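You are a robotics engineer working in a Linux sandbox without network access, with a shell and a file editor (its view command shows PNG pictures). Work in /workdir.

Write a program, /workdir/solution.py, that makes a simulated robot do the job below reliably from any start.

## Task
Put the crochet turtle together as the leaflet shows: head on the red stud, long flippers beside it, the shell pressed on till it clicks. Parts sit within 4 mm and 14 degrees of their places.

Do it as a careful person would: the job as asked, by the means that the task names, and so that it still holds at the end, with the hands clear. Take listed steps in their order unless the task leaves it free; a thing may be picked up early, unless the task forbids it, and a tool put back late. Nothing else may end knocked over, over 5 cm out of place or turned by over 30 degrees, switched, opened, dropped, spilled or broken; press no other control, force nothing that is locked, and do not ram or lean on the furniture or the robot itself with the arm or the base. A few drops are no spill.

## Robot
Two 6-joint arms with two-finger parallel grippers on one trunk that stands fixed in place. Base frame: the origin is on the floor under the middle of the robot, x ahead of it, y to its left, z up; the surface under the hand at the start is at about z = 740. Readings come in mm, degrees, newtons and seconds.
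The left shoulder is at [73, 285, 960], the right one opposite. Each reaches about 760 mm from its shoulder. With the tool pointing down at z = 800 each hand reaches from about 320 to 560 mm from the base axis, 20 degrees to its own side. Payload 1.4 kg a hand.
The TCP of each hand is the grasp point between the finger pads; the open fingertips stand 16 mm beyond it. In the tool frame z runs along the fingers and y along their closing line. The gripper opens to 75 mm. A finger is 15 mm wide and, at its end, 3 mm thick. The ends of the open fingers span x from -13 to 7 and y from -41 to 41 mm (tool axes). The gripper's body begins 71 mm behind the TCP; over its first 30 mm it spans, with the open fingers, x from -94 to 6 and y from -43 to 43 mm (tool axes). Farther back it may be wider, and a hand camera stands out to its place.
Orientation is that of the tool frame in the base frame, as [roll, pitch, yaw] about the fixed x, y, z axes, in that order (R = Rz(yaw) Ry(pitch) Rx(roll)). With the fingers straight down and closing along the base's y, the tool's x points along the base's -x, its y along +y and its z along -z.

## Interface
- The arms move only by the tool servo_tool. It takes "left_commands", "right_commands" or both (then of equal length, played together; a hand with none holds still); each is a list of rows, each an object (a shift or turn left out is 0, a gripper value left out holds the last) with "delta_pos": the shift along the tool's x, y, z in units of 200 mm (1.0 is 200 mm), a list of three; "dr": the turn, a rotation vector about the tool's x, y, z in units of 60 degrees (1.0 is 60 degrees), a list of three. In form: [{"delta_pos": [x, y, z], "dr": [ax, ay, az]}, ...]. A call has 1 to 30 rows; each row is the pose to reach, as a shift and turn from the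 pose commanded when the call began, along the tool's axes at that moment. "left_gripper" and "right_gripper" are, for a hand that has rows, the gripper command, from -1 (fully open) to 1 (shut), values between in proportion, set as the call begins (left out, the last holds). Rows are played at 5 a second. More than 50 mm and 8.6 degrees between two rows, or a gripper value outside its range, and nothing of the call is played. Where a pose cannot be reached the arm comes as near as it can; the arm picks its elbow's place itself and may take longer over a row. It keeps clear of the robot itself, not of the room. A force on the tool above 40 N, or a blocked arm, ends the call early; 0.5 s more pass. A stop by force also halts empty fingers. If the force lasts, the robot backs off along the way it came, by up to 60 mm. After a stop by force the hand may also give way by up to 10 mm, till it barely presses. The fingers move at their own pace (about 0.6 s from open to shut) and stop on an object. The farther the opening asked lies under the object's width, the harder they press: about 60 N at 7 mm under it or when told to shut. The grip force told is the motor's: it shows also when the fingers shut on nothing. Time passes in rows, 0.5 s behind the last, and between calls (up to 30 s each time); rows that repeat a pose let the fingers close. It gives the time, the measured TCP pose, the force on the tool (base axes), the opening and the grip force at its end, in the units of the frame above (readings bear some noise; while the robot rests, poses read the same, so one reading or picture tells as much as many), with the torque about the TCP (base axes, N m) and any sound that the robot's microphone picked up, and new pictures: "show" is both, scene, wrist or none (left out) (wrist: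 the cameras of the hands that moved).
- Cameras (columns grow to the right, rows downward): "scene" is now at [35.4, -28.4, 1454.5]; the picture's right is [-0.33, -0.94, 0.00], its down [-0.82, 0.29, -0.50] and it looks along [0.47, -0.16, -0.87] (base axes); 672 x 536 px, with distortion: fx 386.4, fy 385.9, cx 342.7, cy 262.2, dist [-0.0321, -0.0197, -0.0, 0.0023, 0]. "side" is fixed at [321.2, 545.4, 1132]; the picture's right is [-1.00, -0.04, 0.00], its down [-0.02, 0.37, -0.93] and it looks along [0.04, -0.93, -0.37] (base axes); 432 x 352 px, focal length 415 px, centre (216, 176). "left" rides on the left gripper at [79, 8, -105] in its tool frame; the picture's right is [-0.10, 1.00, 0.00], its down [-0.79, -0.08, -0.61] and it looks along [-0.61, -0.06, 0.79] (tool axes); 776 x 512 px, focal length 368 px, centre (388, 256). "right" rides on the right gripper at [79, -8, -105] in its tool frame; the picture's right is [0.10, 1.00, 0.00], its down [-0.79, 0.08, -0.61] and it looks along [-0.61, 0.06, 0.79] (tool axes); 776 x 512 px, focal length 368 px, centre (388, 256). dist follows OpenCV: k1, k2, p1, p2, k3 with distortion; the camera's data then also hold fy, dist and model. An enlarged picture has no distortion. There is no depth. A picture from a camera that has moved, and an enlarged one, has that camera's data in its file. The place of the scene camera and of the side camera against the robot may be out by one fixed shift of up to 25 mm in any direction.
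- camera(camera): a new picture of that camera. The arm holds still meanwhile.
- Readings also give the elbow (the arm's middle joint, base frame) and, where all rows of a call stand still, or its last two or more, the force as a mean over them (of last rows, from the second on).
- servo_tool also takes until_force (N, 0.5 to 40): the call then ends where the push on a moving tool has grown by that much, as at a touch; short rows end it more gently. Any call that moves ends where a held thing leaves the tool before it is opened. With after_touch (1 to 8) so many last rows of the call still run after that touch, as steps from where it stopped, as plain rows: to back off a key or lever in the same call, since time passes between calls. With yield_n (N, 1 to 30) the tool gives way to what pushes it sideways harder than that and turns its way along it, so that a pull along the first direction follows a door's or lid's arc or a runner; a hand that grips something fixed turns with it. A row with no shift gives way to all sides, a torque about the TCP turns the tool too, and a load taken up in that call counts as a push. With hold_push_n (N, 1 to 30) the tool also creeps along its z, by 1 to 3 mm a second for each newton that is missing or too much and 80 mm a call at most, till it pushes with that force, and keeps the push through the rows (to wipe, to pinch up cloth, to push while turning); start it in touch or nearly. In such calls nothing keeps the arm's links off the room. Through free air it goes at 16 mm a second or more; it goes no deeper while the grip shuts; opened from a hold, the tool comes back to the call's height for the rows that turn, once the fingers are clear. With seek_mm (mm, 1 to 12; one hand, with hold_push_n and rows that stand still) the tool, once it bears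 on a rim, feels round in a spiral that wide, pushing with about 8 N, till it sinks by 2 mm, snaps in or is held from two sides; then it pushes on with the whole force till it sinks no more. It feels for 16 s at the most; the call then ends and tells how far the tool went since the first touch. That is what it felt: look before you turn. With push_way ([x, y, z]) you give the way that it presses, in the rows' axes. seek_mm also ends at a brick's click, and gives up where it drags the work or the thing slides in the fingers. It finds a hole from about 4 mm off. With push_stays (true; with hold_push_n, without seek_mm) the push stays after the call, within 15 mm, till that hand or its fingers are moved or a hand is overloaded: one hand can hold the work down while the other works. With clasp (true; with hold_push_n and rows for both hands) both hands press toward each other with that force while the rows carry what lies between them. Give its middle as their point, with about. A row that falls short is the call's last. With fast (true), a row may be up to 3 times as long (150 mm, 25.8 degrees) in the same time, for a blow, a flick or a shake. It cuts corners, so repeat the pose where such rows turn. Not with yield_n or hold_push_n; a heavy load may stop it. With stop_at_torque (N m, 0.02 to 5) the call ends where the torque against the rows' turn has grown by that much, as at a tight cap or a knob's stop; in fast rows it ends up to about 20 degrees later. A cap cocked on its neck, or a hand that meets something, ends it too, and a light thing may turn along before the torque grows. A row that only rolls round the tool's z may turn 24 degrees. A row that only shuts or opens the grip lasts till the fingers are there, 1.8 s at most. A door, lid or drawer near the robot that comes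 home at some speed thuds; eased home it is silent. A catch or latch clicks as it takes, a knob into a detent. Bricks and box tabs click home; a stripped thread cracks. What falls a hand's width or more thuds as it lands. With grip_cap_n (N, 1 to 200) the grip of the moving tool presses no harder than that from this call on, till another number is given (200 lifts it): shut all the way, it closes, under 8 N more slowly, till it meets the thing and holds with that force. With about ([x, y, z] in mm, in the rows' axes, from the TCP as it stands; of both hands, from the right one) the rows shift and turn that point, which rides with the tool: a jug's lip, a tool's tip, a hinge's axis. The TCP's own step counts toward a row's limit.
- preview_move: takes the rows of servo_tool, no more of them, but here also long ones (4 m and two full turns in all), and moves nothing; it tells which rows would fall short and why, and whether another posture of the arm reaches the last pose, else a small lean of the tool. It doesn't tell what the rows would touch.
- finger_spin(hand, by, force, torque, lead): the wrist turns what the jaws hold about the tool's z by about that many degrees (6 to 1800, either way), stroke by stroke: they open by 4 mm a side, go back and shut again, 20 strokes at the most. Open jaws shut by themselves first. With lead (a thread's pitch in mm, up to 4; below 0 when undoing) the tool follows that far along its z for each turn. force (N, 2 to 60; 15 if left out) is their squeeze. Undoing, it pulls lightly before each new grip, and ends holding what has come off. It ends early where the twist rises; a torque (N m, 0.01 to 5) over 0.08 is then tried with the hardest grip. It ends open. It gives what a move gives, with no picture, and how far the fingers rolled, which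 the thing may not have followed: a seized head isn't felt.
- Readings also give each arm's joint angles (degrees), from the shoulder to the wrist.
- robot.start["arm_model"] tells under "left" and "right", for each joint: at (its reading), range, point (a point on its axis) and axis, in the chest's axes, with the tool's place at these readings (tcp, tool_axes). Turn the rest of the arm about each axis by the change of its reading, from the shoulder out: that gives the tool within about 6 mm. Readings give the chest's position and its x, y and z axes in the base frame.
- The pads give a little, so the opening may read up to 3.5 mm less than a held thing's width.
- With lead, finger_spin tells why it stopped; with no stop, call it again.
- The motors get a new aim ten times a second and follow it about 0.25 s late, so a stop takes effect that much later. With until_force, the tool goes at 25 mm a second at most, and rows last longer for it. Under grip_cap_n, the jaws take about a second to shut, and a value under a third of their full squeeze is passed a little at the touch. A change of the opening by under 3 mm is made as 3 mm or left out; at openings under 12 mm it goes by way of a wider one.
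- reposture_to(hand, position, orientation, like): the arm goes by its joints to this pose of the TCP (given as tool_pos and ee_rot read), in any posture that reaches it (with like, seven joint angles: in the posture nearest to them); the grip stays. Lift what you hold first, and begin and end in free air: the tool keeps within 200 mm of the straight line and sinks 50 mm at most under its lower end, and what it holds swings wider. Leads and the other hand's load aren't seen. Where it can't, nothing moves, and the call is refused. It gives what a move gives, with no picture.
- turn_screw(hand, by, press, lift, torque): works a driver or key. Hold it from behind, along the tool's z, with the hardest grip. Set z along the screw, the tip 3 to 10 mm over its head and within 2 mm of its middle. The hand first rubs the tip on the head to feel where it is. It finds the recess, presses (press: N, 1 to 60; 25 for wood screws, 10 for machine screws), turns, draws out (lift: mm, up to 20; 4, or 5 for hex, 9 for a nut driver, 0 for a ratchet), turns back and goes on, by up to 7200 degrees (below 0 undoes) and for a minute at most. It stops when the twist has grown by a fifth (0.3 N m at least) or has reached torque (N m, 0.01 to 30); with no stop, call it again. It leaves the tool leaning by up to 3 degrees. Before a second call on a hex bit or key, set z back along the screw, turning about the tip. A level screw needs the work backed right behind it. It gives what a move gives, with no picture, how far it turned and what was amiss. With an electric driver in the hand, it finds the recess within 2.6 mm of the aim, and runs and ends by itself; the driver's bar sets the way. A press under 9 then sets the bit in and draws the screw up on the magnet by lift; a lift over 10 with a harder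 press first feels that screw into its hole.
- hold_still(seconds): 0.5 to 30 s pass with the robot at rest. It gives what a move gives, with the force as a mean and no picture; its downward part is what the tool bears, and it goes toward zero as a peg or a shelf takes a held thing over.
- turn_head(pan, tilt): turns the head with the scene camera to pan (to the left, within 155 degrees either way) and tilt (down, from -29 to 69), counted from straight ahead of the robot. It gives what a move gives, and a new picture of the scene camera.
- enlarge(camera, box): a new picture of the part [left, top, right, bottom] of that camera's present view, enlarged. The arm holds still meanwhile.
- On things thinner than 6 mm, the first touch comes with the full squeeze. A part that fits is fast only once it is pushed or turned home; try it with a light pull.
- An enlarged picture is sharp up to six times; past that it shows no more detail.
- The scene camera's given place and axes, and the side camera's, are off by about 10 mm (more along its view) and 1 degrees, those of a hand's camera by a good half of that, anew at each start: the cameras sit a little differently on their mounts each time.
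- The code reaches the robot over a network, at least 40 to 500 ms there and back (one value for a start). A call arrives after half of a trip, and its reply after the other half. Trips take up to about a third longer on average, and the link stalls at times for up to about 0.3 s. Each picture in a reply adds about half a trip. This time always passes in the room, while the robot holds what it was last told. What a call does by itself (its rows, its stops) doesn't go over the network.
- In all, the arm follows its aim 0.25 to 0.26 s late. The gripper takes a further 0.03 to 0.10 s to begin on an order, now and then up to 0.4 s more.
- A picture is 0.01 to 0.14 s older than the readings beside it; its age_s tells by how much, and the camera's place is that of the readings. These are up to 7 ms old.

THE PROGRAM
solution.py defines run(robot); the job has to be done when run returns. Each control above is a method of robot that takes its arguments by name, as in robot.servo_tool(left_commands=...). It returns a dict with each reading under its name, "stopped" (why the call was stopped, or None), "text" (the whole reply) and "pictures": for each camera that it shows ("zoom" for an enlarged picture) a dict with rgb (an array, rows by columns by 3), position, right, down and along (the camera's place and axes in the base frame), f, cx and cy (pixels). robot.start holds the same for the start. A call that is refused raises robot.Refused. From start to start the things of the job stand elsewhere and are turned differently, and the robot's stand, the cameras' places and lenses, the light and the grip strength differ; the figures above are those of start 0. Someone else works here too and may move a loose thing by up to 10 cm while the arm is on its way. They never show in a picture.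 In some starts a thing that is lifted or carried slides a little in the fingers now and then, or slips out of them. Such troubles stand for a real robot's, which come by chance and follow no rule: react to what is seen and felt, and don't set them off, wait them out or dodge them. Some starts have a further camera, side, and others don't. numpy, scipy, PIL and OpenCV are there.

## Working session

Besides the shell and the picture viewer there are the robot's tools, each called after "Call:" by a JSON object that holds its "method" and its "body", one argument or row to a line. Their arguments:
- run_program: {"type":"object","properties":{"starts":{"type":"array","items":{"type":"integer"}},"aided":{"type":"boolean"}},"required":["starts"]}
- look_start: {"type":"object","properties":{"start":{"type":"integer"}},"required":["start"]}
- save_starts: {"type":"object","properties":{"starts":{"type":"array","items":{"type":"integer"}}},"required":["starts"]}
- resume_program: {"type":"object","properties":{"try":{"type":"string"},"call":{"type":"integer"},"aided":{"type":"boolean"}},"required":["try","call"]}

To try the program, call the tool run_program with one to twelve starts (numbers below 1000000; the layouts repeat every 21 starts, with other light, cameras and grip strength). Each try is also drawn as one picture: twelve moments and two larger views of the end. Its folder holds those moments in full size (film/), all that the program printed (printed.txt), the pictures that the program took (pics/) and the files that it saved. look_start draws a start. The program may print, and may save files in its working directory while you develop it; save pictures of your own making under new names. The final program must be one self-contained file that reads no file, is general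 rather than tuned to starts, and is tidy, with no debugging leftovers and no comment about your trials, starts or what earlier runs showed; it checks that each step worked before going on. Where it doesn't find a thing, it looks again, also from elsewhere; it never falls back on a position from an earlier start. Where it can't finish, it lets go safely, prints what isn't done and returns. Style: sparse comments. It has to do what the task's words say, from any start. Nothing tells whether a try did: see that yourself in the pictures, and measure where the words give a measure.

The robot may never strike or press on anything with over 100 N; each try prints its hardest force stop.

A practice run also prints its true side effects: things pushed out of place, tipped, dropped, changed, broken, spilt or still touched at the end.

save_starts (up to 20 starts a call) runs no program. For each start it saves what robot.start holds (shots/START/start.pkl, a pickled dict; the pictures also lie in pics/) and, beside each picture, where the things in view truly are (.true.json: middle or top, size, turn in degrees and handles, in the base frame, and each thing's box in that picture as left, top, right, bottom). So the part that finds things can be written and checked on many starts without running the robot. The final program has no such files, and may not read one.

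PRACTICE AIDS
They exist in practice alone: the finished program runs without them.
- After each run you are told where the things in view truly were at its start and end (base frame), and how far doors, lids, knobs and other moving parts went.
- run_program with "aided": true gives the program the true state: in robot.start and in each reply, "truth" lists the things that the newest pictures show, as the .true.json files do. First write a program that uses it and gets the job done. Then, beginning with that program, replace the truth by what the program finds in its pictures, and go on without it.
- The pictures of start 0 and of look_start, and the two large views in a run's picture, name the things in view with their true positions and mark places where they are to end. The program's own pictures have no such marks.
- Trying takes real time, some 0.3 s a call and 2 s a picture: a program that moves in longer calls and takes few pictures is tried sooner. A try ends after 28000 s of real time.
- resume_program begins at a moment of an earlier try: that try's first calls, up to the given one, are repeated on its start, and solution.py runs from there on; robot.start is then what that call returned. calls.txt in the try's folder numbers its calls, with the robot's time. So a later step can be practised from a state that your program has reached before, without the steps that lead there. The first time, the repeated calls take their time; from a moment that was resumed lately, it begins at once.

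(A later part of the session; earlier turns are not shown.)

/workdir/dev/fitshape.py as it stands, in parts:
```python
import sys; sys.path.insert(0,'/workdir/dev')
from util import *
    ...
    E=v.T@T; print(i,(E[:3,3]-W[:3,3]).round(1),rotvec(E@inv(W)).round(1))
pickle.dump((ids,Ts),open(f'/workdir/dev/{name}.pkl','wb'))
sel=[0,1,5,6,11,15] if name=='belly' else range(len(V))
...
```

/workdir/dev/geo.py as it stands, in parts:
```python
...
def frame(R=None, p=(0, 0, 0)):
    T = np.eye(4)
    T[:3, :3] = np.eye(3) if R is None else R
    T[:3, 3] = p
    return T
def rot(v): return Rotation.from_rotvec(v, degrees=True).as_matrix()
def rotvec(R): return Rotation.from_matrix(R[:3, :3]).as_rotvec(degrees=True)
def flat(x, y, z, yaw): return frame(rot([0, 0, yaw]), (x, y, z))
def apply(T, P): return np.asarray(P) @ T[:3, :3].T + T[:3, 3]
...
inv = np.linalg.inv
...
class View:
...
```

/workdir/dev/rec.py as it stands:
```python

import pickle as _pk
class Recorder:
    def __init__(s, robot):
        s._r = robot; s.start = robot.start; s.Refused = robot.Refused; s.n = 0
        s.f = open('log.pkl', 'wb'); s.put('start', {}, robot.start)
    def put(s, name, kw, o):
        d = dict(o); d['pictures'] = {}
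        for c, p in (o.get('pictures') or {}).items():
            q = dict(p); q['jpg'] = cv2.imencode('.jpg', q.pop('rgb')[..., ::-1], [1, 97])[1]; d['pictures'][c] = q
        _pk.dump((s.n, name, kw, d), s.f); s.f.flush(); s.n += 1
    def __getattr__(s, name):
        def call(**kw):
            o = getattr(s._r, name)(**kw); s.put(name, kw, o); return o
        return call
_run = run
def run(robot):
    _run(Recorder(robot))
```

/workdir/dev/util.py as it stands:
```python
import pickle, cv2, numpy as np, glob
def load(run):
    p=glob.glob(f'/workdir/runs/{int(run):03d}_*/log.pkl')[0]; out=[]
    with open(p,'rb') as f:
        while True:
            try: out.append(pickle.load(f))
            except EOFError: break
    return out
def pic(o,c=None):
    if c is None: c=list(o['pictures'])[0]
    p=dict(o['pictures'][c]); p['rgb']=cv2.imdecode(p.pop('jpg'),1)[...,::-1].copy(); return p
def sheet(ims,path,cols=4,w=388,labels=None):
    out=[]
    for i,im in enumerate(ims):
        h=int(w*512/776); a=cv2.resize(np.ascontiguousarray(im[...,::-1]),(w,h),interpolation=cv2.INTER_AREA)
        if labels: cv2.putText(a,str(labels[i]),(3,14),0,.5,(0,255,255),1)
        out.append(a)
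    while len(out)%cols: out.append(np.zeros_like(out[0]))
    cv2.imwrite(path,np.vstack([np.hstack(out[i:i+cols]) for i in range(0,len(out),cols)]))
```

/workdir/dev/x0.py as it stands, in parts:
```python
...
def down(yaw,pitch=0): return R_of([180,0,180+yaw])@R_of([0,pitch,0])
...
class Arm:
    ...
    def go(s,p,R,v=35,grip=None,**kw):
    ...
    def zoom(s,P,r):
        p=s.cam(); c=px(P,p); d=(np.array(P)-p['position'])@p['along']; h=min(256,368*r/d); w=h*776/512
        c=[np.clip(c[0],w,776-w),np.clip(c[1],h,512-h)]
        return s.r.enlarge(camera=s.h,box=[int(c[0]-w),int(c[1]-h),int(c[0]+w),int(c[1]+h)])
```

View /workdir/v/belly.jpg

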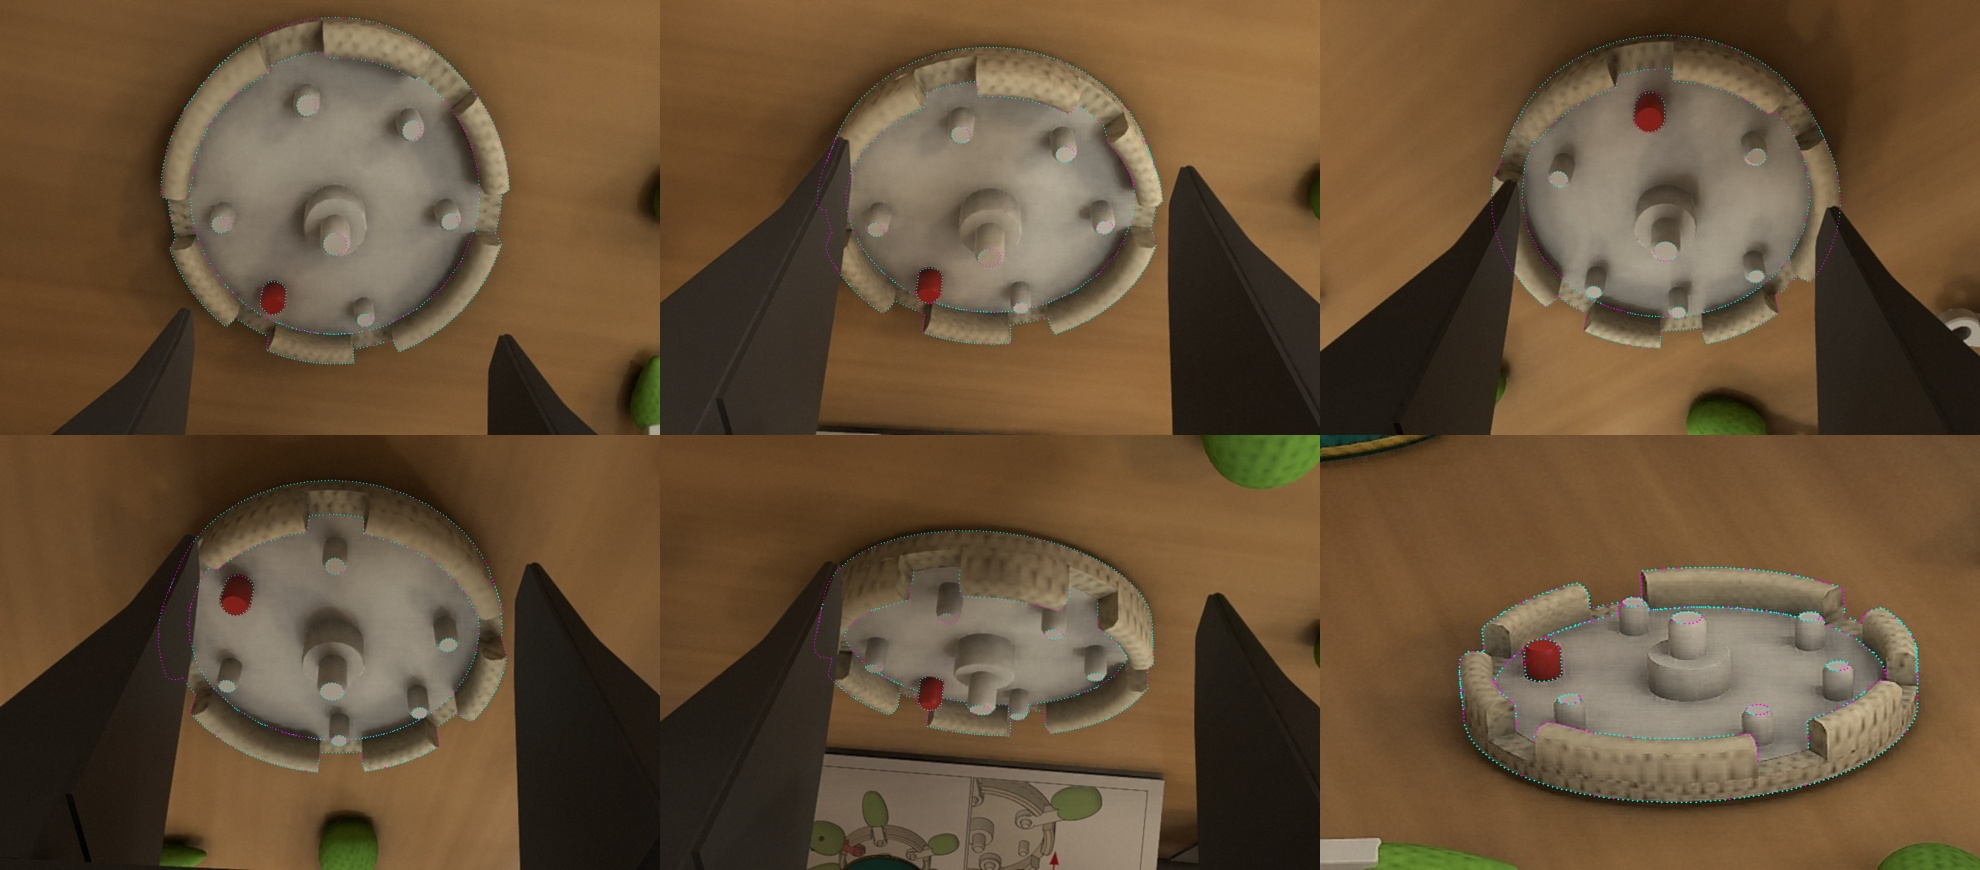

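```bash
cd /workdir && export OMP_NUM_THREADS=1 OPENBLAS_NUM_THREADS=1; (for n in head long short; do python3 dev/fitshape.py $n; done > /tmp/o1 2>&1 &  for n in tail shell; do python3 dev/fitshape.py $n; done > /tmp/o2 2>&1; wait); cat /tmp/o1 /tmp/o2; python3 -c "
import cv2,numpy as np
r=lambda n:cv2.imread(f'v/{n}.jpg')
cv2.imwrite('v/a.jpg',np.vstack([r('head')[435:],r('long')[435:],r('short')[435:],r('tail'),r('shell')[435:]]))"
```

```text
head {'z0': 11.0, 'z1': 16.78, 'ro': 9.56, 'rh': 5.55, 'w': 6.24, 'xe': 33.0, 'x0': 23.39, 'p': 1.89, 'q': 3.26, 'k': 0.0, 'k2': 0.01, 'e': 1.02, 'x1': 73.0, 'b': 21.15, 'c': 22.99, 'zc': 14.92} [0.65 0.64 0.61 0.69 0.63 0.7 ]
size [82.5 42.3 37.9]
34 [ 1.3 -2.  -1.3] [ 0.9  1.3 -4.3]
36 [-4.4  1.4 -0.3] [ 0.4  2.  -2.8]
38 [-7.5 -4.7 -0.8] [ 0.1 -0.5 -4. ]
40 [-4.3 -5.7 -2.7] [-0.6  1.5 -3.5]
42 [-7.7 -8.8 -1.3] [ 0.4 -0.7 -3.7]
84 [-3.9 27.9 10.9] [-0.6  1.4 -2.3]
long {'z0': 11.0, 'z1': 17.3, 'ro': 8.7, 'rh': 4.37, 'w': 6.55, 'xe': 32.23, 'x0': 23.93, 'p': 2.23, 'q': 3.25, 'k': -0.15, 'k2': -0.04, 'e': 1.03, 'x1': 89.5, 'b': 15.91, 'c': 11.63, 'zc': 7.93} [0.8  0.73 0.69 0.74 0.73 0.84]
size [98.1 32.4 19.8]
44 [ 4.4 -1.9 -3. ] [-0.2  1.7 -3.8]
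46 [-1.2  1.8 -1.8] [-0.2  0.9 -3.6]
48 [-4.8 -4.  -1.7] [-0.2  0.7 -3.8]
50 [-0.5 -5.9 -2.5] [-1.4 -0.2 -4.1]
52 [-5.2 -8.3 -2. ] [-0.2  0.4 -3.8]
86 [ -3.8 368.9   6.6] [ -0.1   0.6 -10.8]
short {'z0': 11.0, 'z1': 17.19, 'ro': 8.82, 'rh': 4.46, 'w': 6.65, 'xe': 30.98, 'x0': 23.1, 'p': 2.07, 'q': 2.99, 'k': -0.0, 'k2': -0.01, 'e': 0.99, 'x1': 63.5, 'b': 15.38, 'c': 12.28, 'zc': 8.28} [0.84 0.82 0.77 0.72 0.82 0.87]
size [72.3 30.8 20.6]
54 [ 3.2  1.  -2. ] [ 1.5  0.2 -2.4]
56 [-2.9  4.5  1. ] [-1.1  1.  -3.2]
58 [-6.5  0.  -0.4] [-0.3 -0.3 -3.4]
60 [-1.7 -0.3 -2. ] [ 0.  -0.3 -3.8]
62 [-6.9 -4.1 -0.4] [ 0.1 -1.1 -3.7]
87 [-5.7 21.9  7. ] [0.5 1.1 0.1]
tail {'z0': 11.0, 'z1': 17.38, 'ro': 8.65, 'rh': 4.45, 'w': 6.48, 'xe': 32.21, 'x0': 23.2, 'p': 2.13, 'q': 3.22, 'k': -0.53, 'k2': -0.03, 'e': 1.0, 'x1': 65.5, 'b': 9.19, 'c': 8.0, 'zc': 8.07} [0.9  0.89 0.88]
size [74.1 21.3 17.5]
75 [  6.3 -12.2  -6. ] [-0.5  1.1 -5.5]
77 [ 5.8  0.9 -6.3] [ 0.5  0.5 -4.9]
85 [ 25.  -83.8   5.1] [ -0.3  -0.3 -41.2]
shell {'r0': 59.5, 'z0': 3.94, 't0': 2.48, 'r1': 45.51, 'z1': 25.67, 't1': 2.32, 'ra': 58.34, 'za': 10.6, 'rb': 52.69, 'zb': 21.04, 'rc': 31.28, 'zc': 33.1, 'zd': 39.0, 'k0': 11.17, 'k1': 14.28, 'zk': 54.38, 'k2': 8.97, 'zk0': 38.01, 'k3': 13.69, 'zk3': 43.33} [0.63 0.66 0.68 0.58 0.68 0.66]
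size [124. 124.  60.]
64 [-0.6  0.6  3.8] [-0.1  1.4  0.2]
66 [-5.   2.5  4.2] [-0.4  1.2  0.4]
68 [-6.2 -3.8  3.7] [-0.2  0.7  1.6]
70 [-4.8 -9.9  2.9] [-0.4  0.8  0.1]
72 [-4.3 -6.7  3.1] [0.1 0.7 0.5]
88 [-1.3 49.7 19.4] [ 0.6  0.5 -0.3]
```

View /workdir/v/a.jpg

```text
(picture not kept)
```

```bash
cd /workdir && cat > dev/kin.py <<'E'
from geo import *
class Chain:
    def __init__(s, start, hand):
        m = start['arm_model'][hand]; j = [i for i, (a, b) in enumerate(m['range']) if b > a]
        C = frame(np.array(start['chest axes']).T, start['chest position'])
        s.idx = j; s.q0 = np.array(m['at'])[j]; s.range = np.array(m['range'])[j]
        s.point = apply(C, np.array(m['point'])[j]); s.axis = np.array(m['axis'])[j] @ C[:3, :3].T
        s.tool = C @ frame(Rotation.from_matrix(np.array(m['tool_axes']).T).as_matrix(), m['tcp'])
    def fk(s, q):
        T = np.eye(4); P = []; A = []
        for p, a, d in zip(s.point, s.axis, q - s.q0):
            P.append(apply(T, p)); A.append(T[:3, :3] @ a)
            R = rot(a * d); T = T @ frame(R, p - R @ p)
        return T @ s.tool, np.array(P), np.array(A)
def read_pose(o,h): return frame(Rotation.from_euler('xyz', o[h+'_ee_rot'], degrees=True).as_matrix(), o[h+'_tool_pos'])
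E
cat > dev/cal.py <<'E'
import sys; sys.path.insert(0,'/workdir/dev')
from util import *
from kin import *
from scipy.optimize import least_squares
np.set_printoptions(suppress=True,linewidth=160)
L=load(3); st=L[0][3]; ch=Chain(st,'right')
D=[]
for name,W in dict(belly=(421,-79,-28),head=(262,-284,148),long=(280,-176,-132),short=(284,-37,25),shell=(481,-351,0)).items():
    ids,Ts=pickle.load(open(f'dev/{name}.pkl','rb'))
    for i,T in zip(ids,Ts):
        if i>80: continue
        o=L[i][3]; v=View(pic(o)); o=o if 'right_tool_pos' in o else L[i-1][3]
        q=np.array(o['right_joint angles'])[ch.idx]; F,P,A=ch.fk(q)
        D.append((name,i,v.T,T,q,P,A,read_pose(o,'right'),F))
print('fk err',np.abs([(d[8]-d[7])[:3,3] for d in D]).max(0))
C=np.array([inv(d[7])@d[2] for d in D]); print(C.mean(0).round(4),C.std(0).max(1).round(3))
names=['belly','head','long','short','shell']
def res(x,show=False,grav=1):
    out=[]
    for name,i,Tc,T,q,P,A,Tt,F in D:
        k=names.index(name); E=np.eye(4)
        com=apply(Tt,[-44,0,-110])
        for j in range(6):
            tau=np.cross(com-P[j],[0,0,-1])@A[j]/300
            R=rot(A[j]*(x[j]+grav*x[12+j]*tau)); E=E@frame(R,P[j]-R@P[j])
        T2=T.copy(); T2[:3,3]*=1+x[18+k]/100*(k>0)
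        Wd=E@Tc@frame(rot(x[9:12]),x[6:9])@T2
        w=x[23+3*k:26+3*k]; e=inv(flat(w[0],w[1],740,w[2]))@Wd
        r=np.r_[Wd[:3,3]-[w[0],w[1],740],rotvec(e)]
        if k==4: r[5]=0
        if show: print(name,i,r.round(2))
        out+=list(r*([1,1,1,3,3,3] if k==0 else [1,1,1,.3,.3,1]))
    return np.r_[out,x[:6]/3,x[6:9]/5,x[9:12]/.6,x[12:18]/1,x[18:23]/3,(x[23:26]-[421,-79,-28])*2]
x0=np.r_[np.zeros(23),421,-79,-28,288,-300,148,307,-146,-132,259,-48,25,481,-351,0]
s=least_squares(res,x0); res(s.x,True); print('joint',s.x[:6].round(2),'cam',s.x[6:12].round(2),'grav',s.x[12:18].round(2),'scale',s.x[18:23].round(2),s.x[23:].round(1))
E
python3 dev/cal.py
```

```text
fk err [0.98915622 0.5079839  0.64073221]
[[   0.0984   -0.787    -0.609    79.1868]
 [   0.9951    0.078     0.06     -7.9657]
 [   0.0003   -0.612     0.7909 -105.2434]
 [   0.        0.        0.        1.    ]] [0.386 0.209 0.236 0.   ]
belly 4 [ 0.35 -0.49 -0.16 -0.09  0.16 -0.07]
belly 6 [-1.21  1.13  0.41 -0.08  0.09  0.05]
belly 8 [-0.69  0.66 -0.01  0.    0.21  0.17]
belly 10 [-0.15  1.12  0.84  0.14  0.16  0.21]
belly 12 [-0.66  0.49  0.32  0.16  0.36  0.13]
belly 14 [-0.09 -0.38  0.49 -0.07  0.01  0.07]
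belly 16 [ 0.19 -1.17  0.32  0.05 -0.06 -0.22]
belly 18 [0.1  1.11 0.32 0.02 0.1  0.15]
belly 20 [ 0.61 -0.69 -0.25 -0.16  0.15 -0.11]
belly 22 [ 0.4  -1.1  -0.66 -0.15  0.1  -0.06]
belly 24 [-0.11  0.55  0.54 -0.13  0.1   0.04]
belly 26 [-0.44  0.43  1.24  0.29  0.08  0.01]
belly 28 [ 0.61 -0.5  -0.47 -0.13  0.08 -0.04]
belly 30 [ 0.91 -0.85 -0.22 -0.16  0.11 -0.05]
belly 32 [ 0.45 -0.44 -0.19 -0.13  0.13 -0.07]
head 34 [-0.36 -0.09 -0.17 -0.53 -0.27 -0.62]
head 36 [-0.79  0.6   0.17  0.17 -0.98  0.89]
head 38 [ 0.35 -0.09  0.2  -0.9   0.93 -0.35]
head 40 [-0.07 -0.68 -1.24  1.01 -0.15  0.1 ]
head 42 [ 0.86  0.26  0.04 -1.26  1.09 -0.03]
long 44 [-0.    0.1  -0.82 -0.27 -0.29  0.05]
long 46 [-0.79  0.76 -0.33 -0.1   0.17  0.22]
long 48 [-0.08  0.25  0.09 -0.19  0.15 -0.04]
long 50 [ 0.78 -1.19 -0.04  1.47 -0.07 -0.26]
long 52 [0.1  0.08 0.21 0.09 0.31 0.04]
short 54 [ 0.31 -0.45 -0.8   1.5  -1.68  0.91]
short 56 [-0.63 -0.35  1.11 -0.35  0.36  0.13]
short 58 [-0.45  0.26  0.12 -0.03 -0.8  -0.14]
short 60 [ 0.91  0.64 -0.44  0.25 -0.98 -0.53]
short 62 [-0.13 -0.09  0.54 -0.2  -1.56 -0.38]
shell 64 [-0.07 -0.06 -0.3  -0.45  0.49  0.  ]
shell 66 [-0.12  1.98 -0.22 -0.46  0.59  0.  ]
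shell 68 [ 0.26  1.   -0.03 -0.48  0.36  0.  ]
shell 70 [-0.28 -3.76 -0.56 -0.75  0.4   0.  ]
shell 72 [ 0.21  0.84 -0.08 -0.39  0.3   0.  ]
joint [ 0.47 -0.99  0.57 -1.29  0.28 -3.48] cam [-3.34  1.12  0.58 -0.04  0.26  0.17] grav [-0.    0.46  0.46  0.6  -0.06  0.  ] scale [ 0.   -0.64 -0.98 -0.98  1.13] [ 421.1  -79.   -27.5  289.7 -303.   148.3  306.8 -147.3 -131.8  258.9  -48.8   25.7  481.6 -352.7    4.8]
```

```bash
cd /workdir && cat > dev/e2.py <<'E'
def run(robot):
    A={h:Arm(robot,h) for h in('left','right')}
    T={t['name']:t for t in robot.start['truth']}
    B=np.array(T['turtle belly']['centre'],float); B[2]=750
    def u(a): return np.array([np.cos(np.radians(a)),np.sin(np.radians(a)),0])
    def goto(a,p,R,**kw):
        m=getattr(a,'aim',(a.p,a.R)); a.p,a.R=m; a.aim=(np.array(p,float),R); return a.go(p,R,**kw)
    park=lambda h: goto(A[h],[330,300 if h=='left' else -300,1130],down(0,-50))
    park('left'); park('right')
    robot.turn_head(pan=-12,tilt=60)
    for h,y0 in(('right',30),('left',-40)):
        a=A[h]
        goto(a,[330,150 if h=='left' else -150,930],down(y0))
        for yaw,d,z in[(y0,-40,830),(y0-80,0,840),(y0-40,-70,830),(y0+40,-10,840),(y0+80,0,840),(y0,-40,830)]:
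            goto(a,[*(B+d*u(yaw))[:2],z],down(yaw)); a.zoom(B,85)
        for g in(75,45,30,18,0):
            goto(a,*a.aim,grip=g,show='wrist')
        if h=='right':
            for ax in range(3):
                p0=a.aim[0].copy()
                for s in[3,5,4,3,2,1,0,-1,-2,-1,0,1,2,3,4]:
                    goto(a,p0+np.eye(3)[ax]*s,a.aim[1])
                robot.hold_still(seconds=3)
        goto(a,[330,150 if h=='left' else -150,930],down(y0),grip=75)
        park(h)
E
sed -i "s/        print(s.h,p.round(1),'err'.*/        pass/" dev/x0.py
cat dev/x0.py dev/e2.py dev/rec.py > solution.py
```

```text
(no output)
```

Call:
{"method": "run_program", "body": {
  "starts": [5,12,16],
  "aided": true
}}

```text
start 5: the program ran to its end; ended at 130 s after 91 calls; force stops 0; side effects: none; picture: runs/004_start5/film.png
truly, at the start (base frame, mm): turtle belly middle [447.0, -50.0, 757.0], turned -94.0 degrees; turtle head middle [286.0, -57.0, 758.0], turned 166.0 degrees; turtle tail middle [422.0, 247.0, 748.0], turned -160.0 degrees; long flipper middle [305.0, 256.0, 749.0], turned 84.0 degrees; short flipper middle [401.0, 86.0, 750.0], turned 178.0 degrees; long flipper middle [326.0, -174.0, 749.0], turned 123.0 degrees; short flipper middle [260.0, 110.0, 750.0], turned -98.0 degrees; turtle shell middle [488.0, -240.0, 770.0], turned -108.0 degrees; leaflet middle [689.0, 380.0, 873.0], turned -90.0 degrees; skein middle [365.0, 565.0, 753.0], turned -60.0 degrees; skein middle [445.0, 565.0, 753.0], turned -20.0 degrees; skein middle [525.0, 565.0, 753.0], turned 20.0 degrees; leaflet middle [698.0, -70.0, 873.0], turned -90.0 degrees
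truly, at the end (base frame, mm): turtle belly middle [447.0, -50.0, 757.0], turned -94.0 degrees; turtle head middle [286.0, -57.0, 758.0], turned 166.0 degrees; turtle tail middle [422.0, 247.0, 748.0], turned -160.0 degrees; long flipper middle [305.0, 256.0, 749.0], turned 84.0 degrees; short flipper middle [401.0, 86.0, 750.0], turned 178.0 degrees; long flipper middle [326.0, -174.0, 749.0], turned 123.0 degrees; short flipper middle [260.0, 110.0, 750.0], turned -98.0 degrees; turtle shell middle [488.0, -240.0, 770.0], turned -108.0 degrees

start 12: the program ran to its end; ended at 132 s after 91 calls; force stops 0; side effects: none; picture: runs/004_start12/film.png
truly, at the start (base frame, mm): turtle belly middle [412.0, -49.0, 757.0], turned -71.0 degrees; turtle head middle [249.0, -235.0, 758.0], turned 37.0 degrees; turtle tail middle [463.0, 189.0, 748.0], turned -8.0 degrees; long flipper middle [379.0, 231.0, 749.0], turned -83.0 degrees; short flipper middle [492.0, 95.0, 750.0], turned 142.0 degrees; long flipper middle [351.0, -262.0, 749.0], turned -73.0 degrees; short flipper middle [275.0, 66.0, 750.0], turned 172.0 degrees; turtle shell middle [481.0, -290.0, 770.0], turned 106.0 degrees; leaflet middle [689.0, -80.0, 873.0], turned -90.0 degrees
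truly, at the end (base frame, mm): turtle belly middle [412.0, -49.0, 757.0], turned -71.0 degrees; turtle head middle [249.0, -235.0, 758.0], turned 37.0 degrees; turtle tail middle [463.0, 189.0, 748.0], turned -8.0 degrees; long flipper middle [379.0, 231.0, 749.0], turned -83.0 degrees; short flipper middle [492.0, 95.0, 750.0], turned 142.0 degrees; long flipper middle [351.0, -262.0, 749.0], turned -73.0 degrees; short flipper middle [275.0, 66.0, 750.0], turned 172.0 degrees; turtle shell middle [481.0, -290.0, 770.0], turned 106.0 degrees

start 16: the program ran to its end; ended at 170 s after 91 calls; force stops 0; side effects: none; picture: runs/004_start16/film.png
truly, at the start (base frame, mm): turtle belly middle [331.0, -47.0, 757.0], turned 87.0 degrees; turtle head middle [330.0, -165.0, 758.0], turned 172.0 degrees; turtle tail middle [220.0, -26.0, 748.0], turned 86.0 degrees; long flipper middle [330.0, 247.0, 749.0], turned 164.0 degrees; short flipper middle [473.0, 67.0, 750.0], turned 50.0 degrees; long flipper middle [287.0, -278.0, 749.0], turned -155.0 degrees; short flipper middle [360.0, 124.0, 750.0], turned -29.0 degrees; turtle shell middle [485.0, -240.0, 770.0], turned -172.0 degrees; leaflet middle [680.0, -155.0, 873.0], turned -91.0 degrees; leaflet middle [689.0, 380.0, 873.0], turned -90.0 degrees; skein middle [365.0, 565.0, 753.0], turned -60.0 degrees
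truly, at the end (base frame, mm): turtle belly middle [331.0, -47.0, 757.0], turned 87.0 degrees; turtle head middle [330.0, -165.0, 758.0], turned 172.0 degrees; turtle tail middle [220.0, -26.0, 748.0], turned 86.0 degrees; long flipper middle [330.0, 247.0, 749.0], turned 164.0 degrees; short flipper middle [473.0, 67.0, 750.0], turned 50.0 degrees; long flipper middle [287.0, -278.0, 749.0], turned -155.0 degrees; short flipper middle [360.0, 124.0, 750.0], turned -29.0 degrees; turtle shell middle [485.0, -240.0, 770.0], turned -172.0 degrees
```

```bash
cd /workdir && export OMP_NUM_THREADS=1 OPENBLAS_NUM_THREADS=1; sed -i "s|def load(run):|def load(run,st='*'):|; s|{int(run):03d}_\*/log.pkl|{int(run):03d}_start{st}/log.pkl|" dev/util.py && cat > dev/hyst.py <<'E'
import sys; sys.path.insert(0,'/workdir/dev')
from util import *
from kin import *
np.set_printoptions(suppress=True,linewidth=170,precision=2)
def ik(ch,T,q):
    for _ in range(8):
        F,P,A=ch.fk(q); J=np.c_[np.radians(np.cross(A,F[:3,3]-P)),A].T
        q=q+np.linalg.solve(J,np.r_[T[:3,3]-F[:3,3],rotvec(T@inv(F))])
    return q
for st in(5,16):
    L=load(4,st); ch=Chain(L[0][3],'right'); aim=read_pose(L[0][3],'right'); print('start',st)
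    for n,name,kw,o in L[1:]:
        if 'right_commands' in kw:
            r=kw['right_commands'][-1]; aim=aim@frame(rot(np.array(r['dr'])*60),np.array(r['delta_pos'])*200)
        elif name!='hold_still': continue
        T=read_pose(o,'right'); q=np.array(o['right_joint angles'])[ch.idx]; qa=ik(ch,aim,q); qm=ik(ch,T,q)
        if n<71 and (st==5 or n>52): print(n,aim[:3,3].round(0),'err',(T-aim)[:3,3],'qa',qa,'lag',qa-qm)
E
python3 dev/hyst.py | cut -c1-170; python3 -c "
import sys; sys.path.insert(0,'dev')
from util import *
ims=[]
for st in (5,12,16):
    L=load(4,st); ims.append(pic(L[3][3])['rgb'])
ims+=[pic(o)['rgb'] for n,name,kw,o in L if kw.get('show')][:6]
sheet(ims,'v/a.jpg',3,600)"
```

```text
start 5
2 [ 330. -300. 1130.] err [ 1.3 -0.6 -2.2] qa [  0.05 -28.17 102.14  56.04  90.04   0.03] lag [ 0.24 -0.1  -0.46  0.46  0.21  0.09]
4 [ 330. -150.  930.] err [ 0.4 -1.8  0.7] qa [29.2  18.54 94.38 67.08 90.   -0.81] lag [ 0.23  0.14 -0.03 -0.11 -0.2  -0.07]
5 [412. -70. 830.] err [-0.36 -2.9   1.9 ] qa [32.86 49.34 68.62 62.05 90.    2.85] lag [ 0.25  0.26 -0.08 -0.48 -0.09  0.25]
7 [447. -50. 840.] err [-1.1  0.9 -3.5] qa [27.53 49.65 65.72 64.63 90.   77.52] lag [-0.19 -0.46  0.02  0.14 -0.07  0.21]
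9 [378. -38. 830.] err [ 0.54 -0.76 -1.8 ] qa [35.17 43.86 78.43 57.71 90.   45.17] lag [ 0.16 -0.35  0.14 -0.08  0.   -0.44]
11 [444. -59. 840.] err [ 0.62 -0.    0.9 ] qa [ 35.29  55.58  54.79  69.63  90.   -34.71] lag [ 0.09  0.27 -0.24  0.28  0.09 -0.11]
13 [447. -50. 840.] err [ 1.1 -1.1 -3. ] qa [ 38.09  50.82  63.59  65.59  90.   -71.91] lag [ 0.2  -0.74  0.64 -0.31  0.03  0.  ]
15 [412. -70. 830.] err [ 0.14  0.6  -2.4 ] qa [32.86 49.34 68.62 62.05 90.    2.85] lag [-0.04 -0.5   0.3  -0.    0.11  0.26]
17 [412. -70. 830.] err [ 0.14  0.6  -2.4 ] qa [32.86 49.34 68.62 62.05 90.    2.85] lag [-0.03 -0.49  0.3  -0.    0.11  0.17]
18 [412. -70. 830.] err [-0.26  0.1  -0.8 ] qa [32.86 49.34 68.62 62.05 90.    2.85] lag [-0.05 -0.47  0.59 -0.52  0.02  0.25]
19 [412. -70. 830.] err [-0.46 -0.   -0.4 ] qa [32.86 49.34 68.62 62.05 90.    2.85] lag [-0.03 -0.27  0.34 -0.37  0.01  0.07]
20 [412. -70. 830.] err [0.84 0.8  1.  ] qa [32.86 49.34 68.62 62.05 90.    2.85] lag [-0.   -0.23  0.65 -0.41  0.1   0.1 ]
21 [412. -70. 830.] err [0.44 0.9  0.1 ] qa [32.86 49.34 68.62 62.05 90.    2.85] lag [-0.04 -0.21  0.41 -0.19  0.1   0.06]
22 [415. -70. 830.] err [-0.86  1.3   1.7 ] qa [32.66 49.99 67.42 62.59 90.    2.65] lag [-0.17  0.35 -0.2   0.06  0.09 -0.07]
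23 [417. -70. 830.] err [0.04 1.1  1.6 ] qa [32.52 50.44 66.61 62.95 90.    2.52] lag [-0.09  0.28 -0.09  0.11  0.09  0.01]
24 [416. -70. 830.] err [0.54 0.8  1.2 ] qa [32.59 50.21 67.02 62.77 90.    2.59] lag [-0.02  0.08  0.18 -0.05  0.09  0.08]
25 [415. -70. 830.] err [1.24 1.5  1.  ] qa [32.66 49.99 67.42 62.59 90.    2.65] lag [-0.05 -0.19  0.62 -0.22  0.09  0.05]
26 [414. -70. 830.] err [ 0.24  0.8  -0.3 ] qa [32.72 49.77 67.82 62.41 90.    2.72] lag [-0.05 -0.3   0.45 -0.25  0.1   0.15]
27 [413. -70. 830.] err [-0.76 -0.6  -2.6 ] qa [32.79 49.56 68.22 62.23 90.    2.79] lag [-0.   -0.38  0.   -0.03  0.02  0.2 ]
28 [412. -70. 830.] err [-0.36 -0.7  -2.5 ] qa [32.86 49.34 68.62 62.05 90.    2.85] lag [ 0.04 -0.56  0.33 -0.28  0.02  0.24]
29 [411. -70. 830.] err [-0.86 -1.3  -2.7 ] qa [32.92 49.12 69.01 61.87 90.    2.92] lag [ 0.07 -0.38 -0.04 -0.08  0.02  0.27]
30 [410. -70. 830.] err [ 0.14 -1.3  -2.7 ] qa [32.99 48.91 69.4  61.7  90.    2.99] lag [ 0.13 -0.59  0.35 -0.26  0.02  0.33]
31 [411. -70. 830.] err [-0.86 -1.3  -2.7 ] qa [32.92 49.12 69.01 61.87 90.    2.92] lag [ 0.07 -0.38 -0.04 -0.08  0.02  0.27]
32 [412. -70. 830.] err [-1.46 -1.5  -2.4 ] qa [32.86 49.34 68.62 62.05 90.    2.85] lag [ 0.06 -0.2  -0.29 -0.01  0.02  0.16]
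33 [413. -70. 830.] err [-1.06 -0.5  -0.9 ] qa [32.79 49.56 68.22 62.23 90.    2.79] lag [-0.02  0.01 -0.27  0.06  0.01  0.08]
34 [414. -70. 830.] err [0.14 1.2  1.7 ] qa [32.72 49.77 67.82 62.41 90.    2.72] lag [-0.09  0.14  0.18 -0.11  0.09  0.01]
35 [415. -70. 830.] err [0.34 0.8  1.6 ] qa [32.66 49.99 67.42 62.59 90.    2.65] lag [-0.04  0.15  0.14 -0.09  0.09  0.06]
36 [416. -70. 830.] err [0.14 1.3  1.1 ] qa [32.59 50.21 67.02 62.77 90.    2.59] lag [-0.09  0.2  -0.06  0.16  0.09 -0.09]
37 [416. -70. 830.] err [0.24 1.3  1.1 ] qa [32.59 50.21 67.02 62.77 90.    2.59] lag [-0.09  0.18 -0.02  0.14  0.09 -0.09]
38 [416. -67. 830.] err [1.14 1.1  2.1 ] qa [32.9  50.64 66.23 63.13 90.    2.9 ] lag [-0.03  0.18  0.23 -0.    0.08  0.17]
39 [416. -65. 830.] err [ 1.34 -0.6   1.6 ] qa [33.1  50.94 65.7  63.37 90.    3.1 ] lag [ 0.17  0.24 -0.01  0.08  0.09  0.27]
40 [416. -66. 830.] err [ 1.64 -0.1   1.5 ] qa [33.   50.79 65.97 63.25 90.    3.  ] lag [ 0.14  0.09  0.23 -0.02  0.09  0.24]
41 [416. -67. 830.] err [1.34 0.4  1.1 ] qa [32.9  50.64 66.23 63.13 90.    2.9 ] lag [ 0.07 -0.05  0.39 -0.13  0.09  0.17]
42 [416. -68. 830.] err [-0.46 -0.3  -0.9 ] qa [32.8  50.5  66.5  63.01 90.    2.79] lag [ 0.   -0.14  0.02 -0.07  0.01  0.  ]
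43 [416. -69. 830.] err [-0.46  0.7  -0.9 ] qa [32.69 50.36 66.76 62.89 90.    2.69] lag [-0.1  -0.29  0.28 -0.19  0.01 -0.1 ]
44 [416. -70. 830.] err [-1.16  0.3  -2.  ] qa [32.59 50.21 67.02 62.77 90.    2.59] lag [-0.1  -0.37  0.14 -0.17  0.02 -0.1 ]
45 [416. -71. 830.] err [-1.16  1.2  -2.  ] qa [32.49 50.07 67.28 62.65 90.    2.48] lag [-0.19 -0.5   0.38 -0.27  0.02 -0.19]
46 [416. -72. 830.] err [-1.26  0.9  -2.7 ] qa [32.38 49.93 67.53 62.54 90.    2.38] lag [-0.18 -0.6   0.37 -0.27  0.02 -0.08]
47 [416. -71. 830.] err [-1.26 -0.1  -2.7 ] qa [32.49 50.07 67.28 62.65 90.    2.48] lag [-0.07 -0.46  0.11 -0.15  0.02  0.03]
48 [416. -70. 830.] err [-1.06 -0.7  -2.4 ] qa [32.59 50.21 67.02 62.77 90.    2.59] lag [-0.   -0.28 -0.12  0.    0.02  0.1 ]
49 [416. -69. 830.] err [-1.16 -0.6  -1.9 ] qa [32.69 50.36 66.76 62.89 90.    2.69] lag [-0.03 -0.13 -0.27  0.09  0.01  0.17]
50 [416. -68. 830.] err [ 0.04 -0.4  -0.4 ] qa [32.8  50.5  66.5  63.01 90.    2.79] lag [ 0.06  0.03 -0.14  0.12  0.1   0.26]
51 [416. -67. 830.] err [ 0.24 -0.8   0.  ] qa [32.9  50.64 66.23 63.13 90.    2.9 ] lag [ 0.11  0.06 -0.12  0.06  0.1   0.31]
52 [416. -66. 830.] err [ 1.14 -0.5   1.  ] qa [33.   50.79 65.97 63.25 90.    3.  ] lag [0.14 0.11 0.06 0.03 0.09 0.34]
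53 [416. -66. 830.] err [ 1.24 -0.4   1.  ] qa [33.   50.79 65.97 63.25 90.    3.  ] lag [0.14 0.08 0.13 0.   0.09 0.34]
54 [416. -66. 833.] err [ 1.04 -0.4   0.  ] qa [33.   50.61 65.6  63.79 90.    3.  ] lag [ 0.12 -0.06  0.12  0.04  0.1   0.32]
55 [416. -66. 835.] err [ 0.74 -0.8  -1.2 ] qa [33.   50.49 65.35 64.16 90.    3.  ] lag [ 0.15 -0.24  0.13  0.01  0.1   0.35]
56 [416. -66. 834.] err [ 0.74 -0.8  -0.3 ] qa [33.   50.55 65.48 63.98 90.    3.  ] lag [ 0.15 -0.18  0.25 -0.16  0.1   0.35]
57 [416. -66. 833.] err [ 0.74 -0.7   0.4 ] qa [33.   50.61 65.6  63.79 90.    3.  ] lag [ 0.14 -0.04  0.16 -0.12  0.1   0.34]
58 [416. -66. 832.] err [ 0.84 -0.6   1.3 ] qa [33.   50.67 65.73 63.61 90.    3.  ] lag [ 0.13 -0.02  0.34 -0.32  0.1   0.33]
59 [416. -66. 831.] err [ 0.84 -0.3   2.3 ] qa [33.   50.73 65.85 63.43 90.    3.  ] lag [ 0.1   0.11  0.35 -0.36  0.1   0.3 ]
60 [416. -66. 830.] err [1.34 0.1  3.1 ] qa [33.   50.79 65.97 63.25 90.    3.  ] lag [ 0.09  0.11  0.56 -0.46  0.09  0.29]
61 [416. -66. 829.] err [ 1.64 -0.2   3.2 ] qa [33.   50.85 66.09 63.07 90.    3.  ] lag [ 0.14  0.21  0.41 -0.32  0.09  0.34]
62 [416. -66. 828.] err [ 0.84 -0.4   2.5 ] qa [33.   50.91 66.21 62.88 90.    3.  ] lag [ 0.11  0.26  0.14 -0.2   0.09  0.31]
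63 [416. -66. 829.] err [ 0.94 -0.5   1.5 ] qa [33.   50.85 66.09 63.07 90.    3.  ] lag [ 0.14  0.19  0.03 -0.02  0.09  0.24]
64 [416. -66. 830.] err [ 0.94 -0.6   0.5 ] qa [33.   50.79 65.97 63.25 90.    3.  ] lag [ 0.15  0.14 -0.11  0.17  0.09  0.25]
65 [416. -66. 831.] err [ 0.84 -0.6  -0.4 ] qa [33.   50.73 65.85 63.43 90.    3.  ] lag [ 0.14 -0.   -0.07  0.18  0.1   0.24]
66 [416. -66. 832.] err [ 0.54 -0.8  -1.3 ] qa [33.   50.67 65.73 63.61 90.    3.  ] lag [ 0.14  0.04 -0.35  0.42  0.1   0.24]
67 [416. -66. 833.] err [-0.06 -0.8  -0.8 ] qa [33.   50.61 65.6  63.79 90.    3.  ] lag [ 0.11 -0.03 -0.15  0.08  0.1   0.21]
68 [416. -66. 834.] err [-0.16 -0.9  -1.3 ] qa [33.   50.55 65.48 63.98 90.    3.  ] lag [ 0.11 -0.14 -0.08  0.03  0.11  0.21]
69 [416. -66. 834.] err [ 0.04 -0.7  -1.1 ] qa [33.   50.55 65.48 63.98 90.    3.  ] lag [ 0.1  -0.08 -0.12  0.11  0.1   0.2 ]
70 [ 330. -150.  930.] err [-0.8 -0.1 -3.4] qa [29.2  18.54 94.38 67.08 90.   -0.81] lag [-0.05  0.32 -1.16  1.14  0.   -0.05]
start 16
53 [300. -63. 830.] err [ 0.74 -0.5   0.6 ] qa [ 42.91  31.07 100.04  48.89  90.    12.9 ] lag [ 0.13  0.11 -0.   -0.01 -0.02  0.03]
54 [300. -63. 833.] err [-0.36 -1.5  -2.  ] qa [42.91 30.78 99.75 49.48 90.   12.9 ] lag [ 0.12 -0.14 -0.33  0.25 -0.05  0.02]
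55 [300. -63. 835.] err [ 0.04 -1.1  -2.6 ] qa [42.91 30.58 99.55 49.87 90.   12.9 ] lag [ 0.11 -0.39 -0.09  0.17 -0.03  0.11]
56 [300. -63. 834.] err [ 0.04 -0.9  -1.6 ] qa [42.91 30.68 99.65 49.67 90.   12.9 ] lag [ 0.1  -0.32  0.04 -0.04 -0.03  0.  ]
57 [300. -63. 833.] err [ 0.24 -0.9  -0.7 ] qa [42.91 30.78 99.75 49.48 90.   12.9 ] lag [ 0.11 -0.17  0.06 -0.1  -0.05  0.01]
58 [300. -63. 832.] err [ 0.24 -0.9   0.3 ] qa [42.91 30.87 99.85 49.28 90.   12.9 ] lag [ 0.11 -0.07  0.16 -0.3  -0.05  0.01]
59 [300. -63. 831.] err [ 0.54 -0.4   1.2 ] qa [42.91 30.97 99.95 49.09 90.   12.9 ] lag [ 0.08 -0.01  0.3  -0.41 -0.08 -0.02]
60 [300. -63. 830.] err [ 0.44 -0.5   1.8 ] qa [ 42.91  31.07 100.04  48.89  90.    12.9 ] lag [ 0.08  0.08  0.31 -0.51 -0.08 -0.02]
61 [300. -63. 829.] err [0.74 0.2  2.  ] qa [ 42.91  31.17 100.14  48.7   90.    12.9 ] lag [ 0.06  0.16  0.28 -0.34 -0.02 -0.04]
62 [300. -63. 828.] err [0.84 0.3  1.9 ] qa [ 42.91  31.27 100.23  48.5   90.    12.9 ] lag [ 0.05  0.12  0.31 -0.33 -0.02 -0.05]
63 [300. -63. 829.] err [0.74 0.3  0.9 ] qa [ 42.91  31.17 100.14  48.7   90.    12.9 ] lag [ 0.04  0.04  0.19 -0.13 -0.02 -0.06]
64 [300. -63. 830.] err [ 0.64  0.3  -0.1 ] qa [ 42.91  31.07 100.04  48.89  90.    12.9 ] lag [ 0.03 -0.05  0.07  0.07 -0.02 -0.07]
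65 [300. -63. 831.] err [ 0.44  0.2  -1.  ] qa [42.91 30.97 99.95 49.09 90.   12.9 ] lag [ 0.03 -0.19  0.04  0.14  0.   -0.07]
66 [300. -63. 832.] err [ 0.44 -0.5  -1.8 ] qa [42.91 30.87 99.85 49.28 90.   12.9 ] lag [ 0.09 -0.36  0.09  0.06 -0.05 -0.01]
67 [300. -63. 833.] err [-0.26 -1.   -1.9 ] qa [42.91 30.78 99.75 49.48 90.   12.9 ] lag [ 0.08 -0.29 -0.07  0.05 -0.03 -0.02]
68 [300. -63. 834.] err [ 0.14 -0.3  -1.8 ] qa [42.91 30.68 99.65 49.67 90.   12.9 ] lag [ 0.05 -0.43  0.18 -0.06 -0.03 -0.05]
69 [300. -63. 834.] err [ 0.14 -0.1  -1.7 ] qa [42.91 30.68 99.65 49.67 90.   12.9 ] lag [ 0.02 -0.45  0.23 -0.09 -0.03 -0.08]
70 [ 330. -150.  930.] err [ 0.3  1.5 -2. ] qa [29.15 18.52 94.39 67.1  90.   -0.86] lag [-0.26 -0.66  0.36 -0.09 -0.2  -0.46]
```

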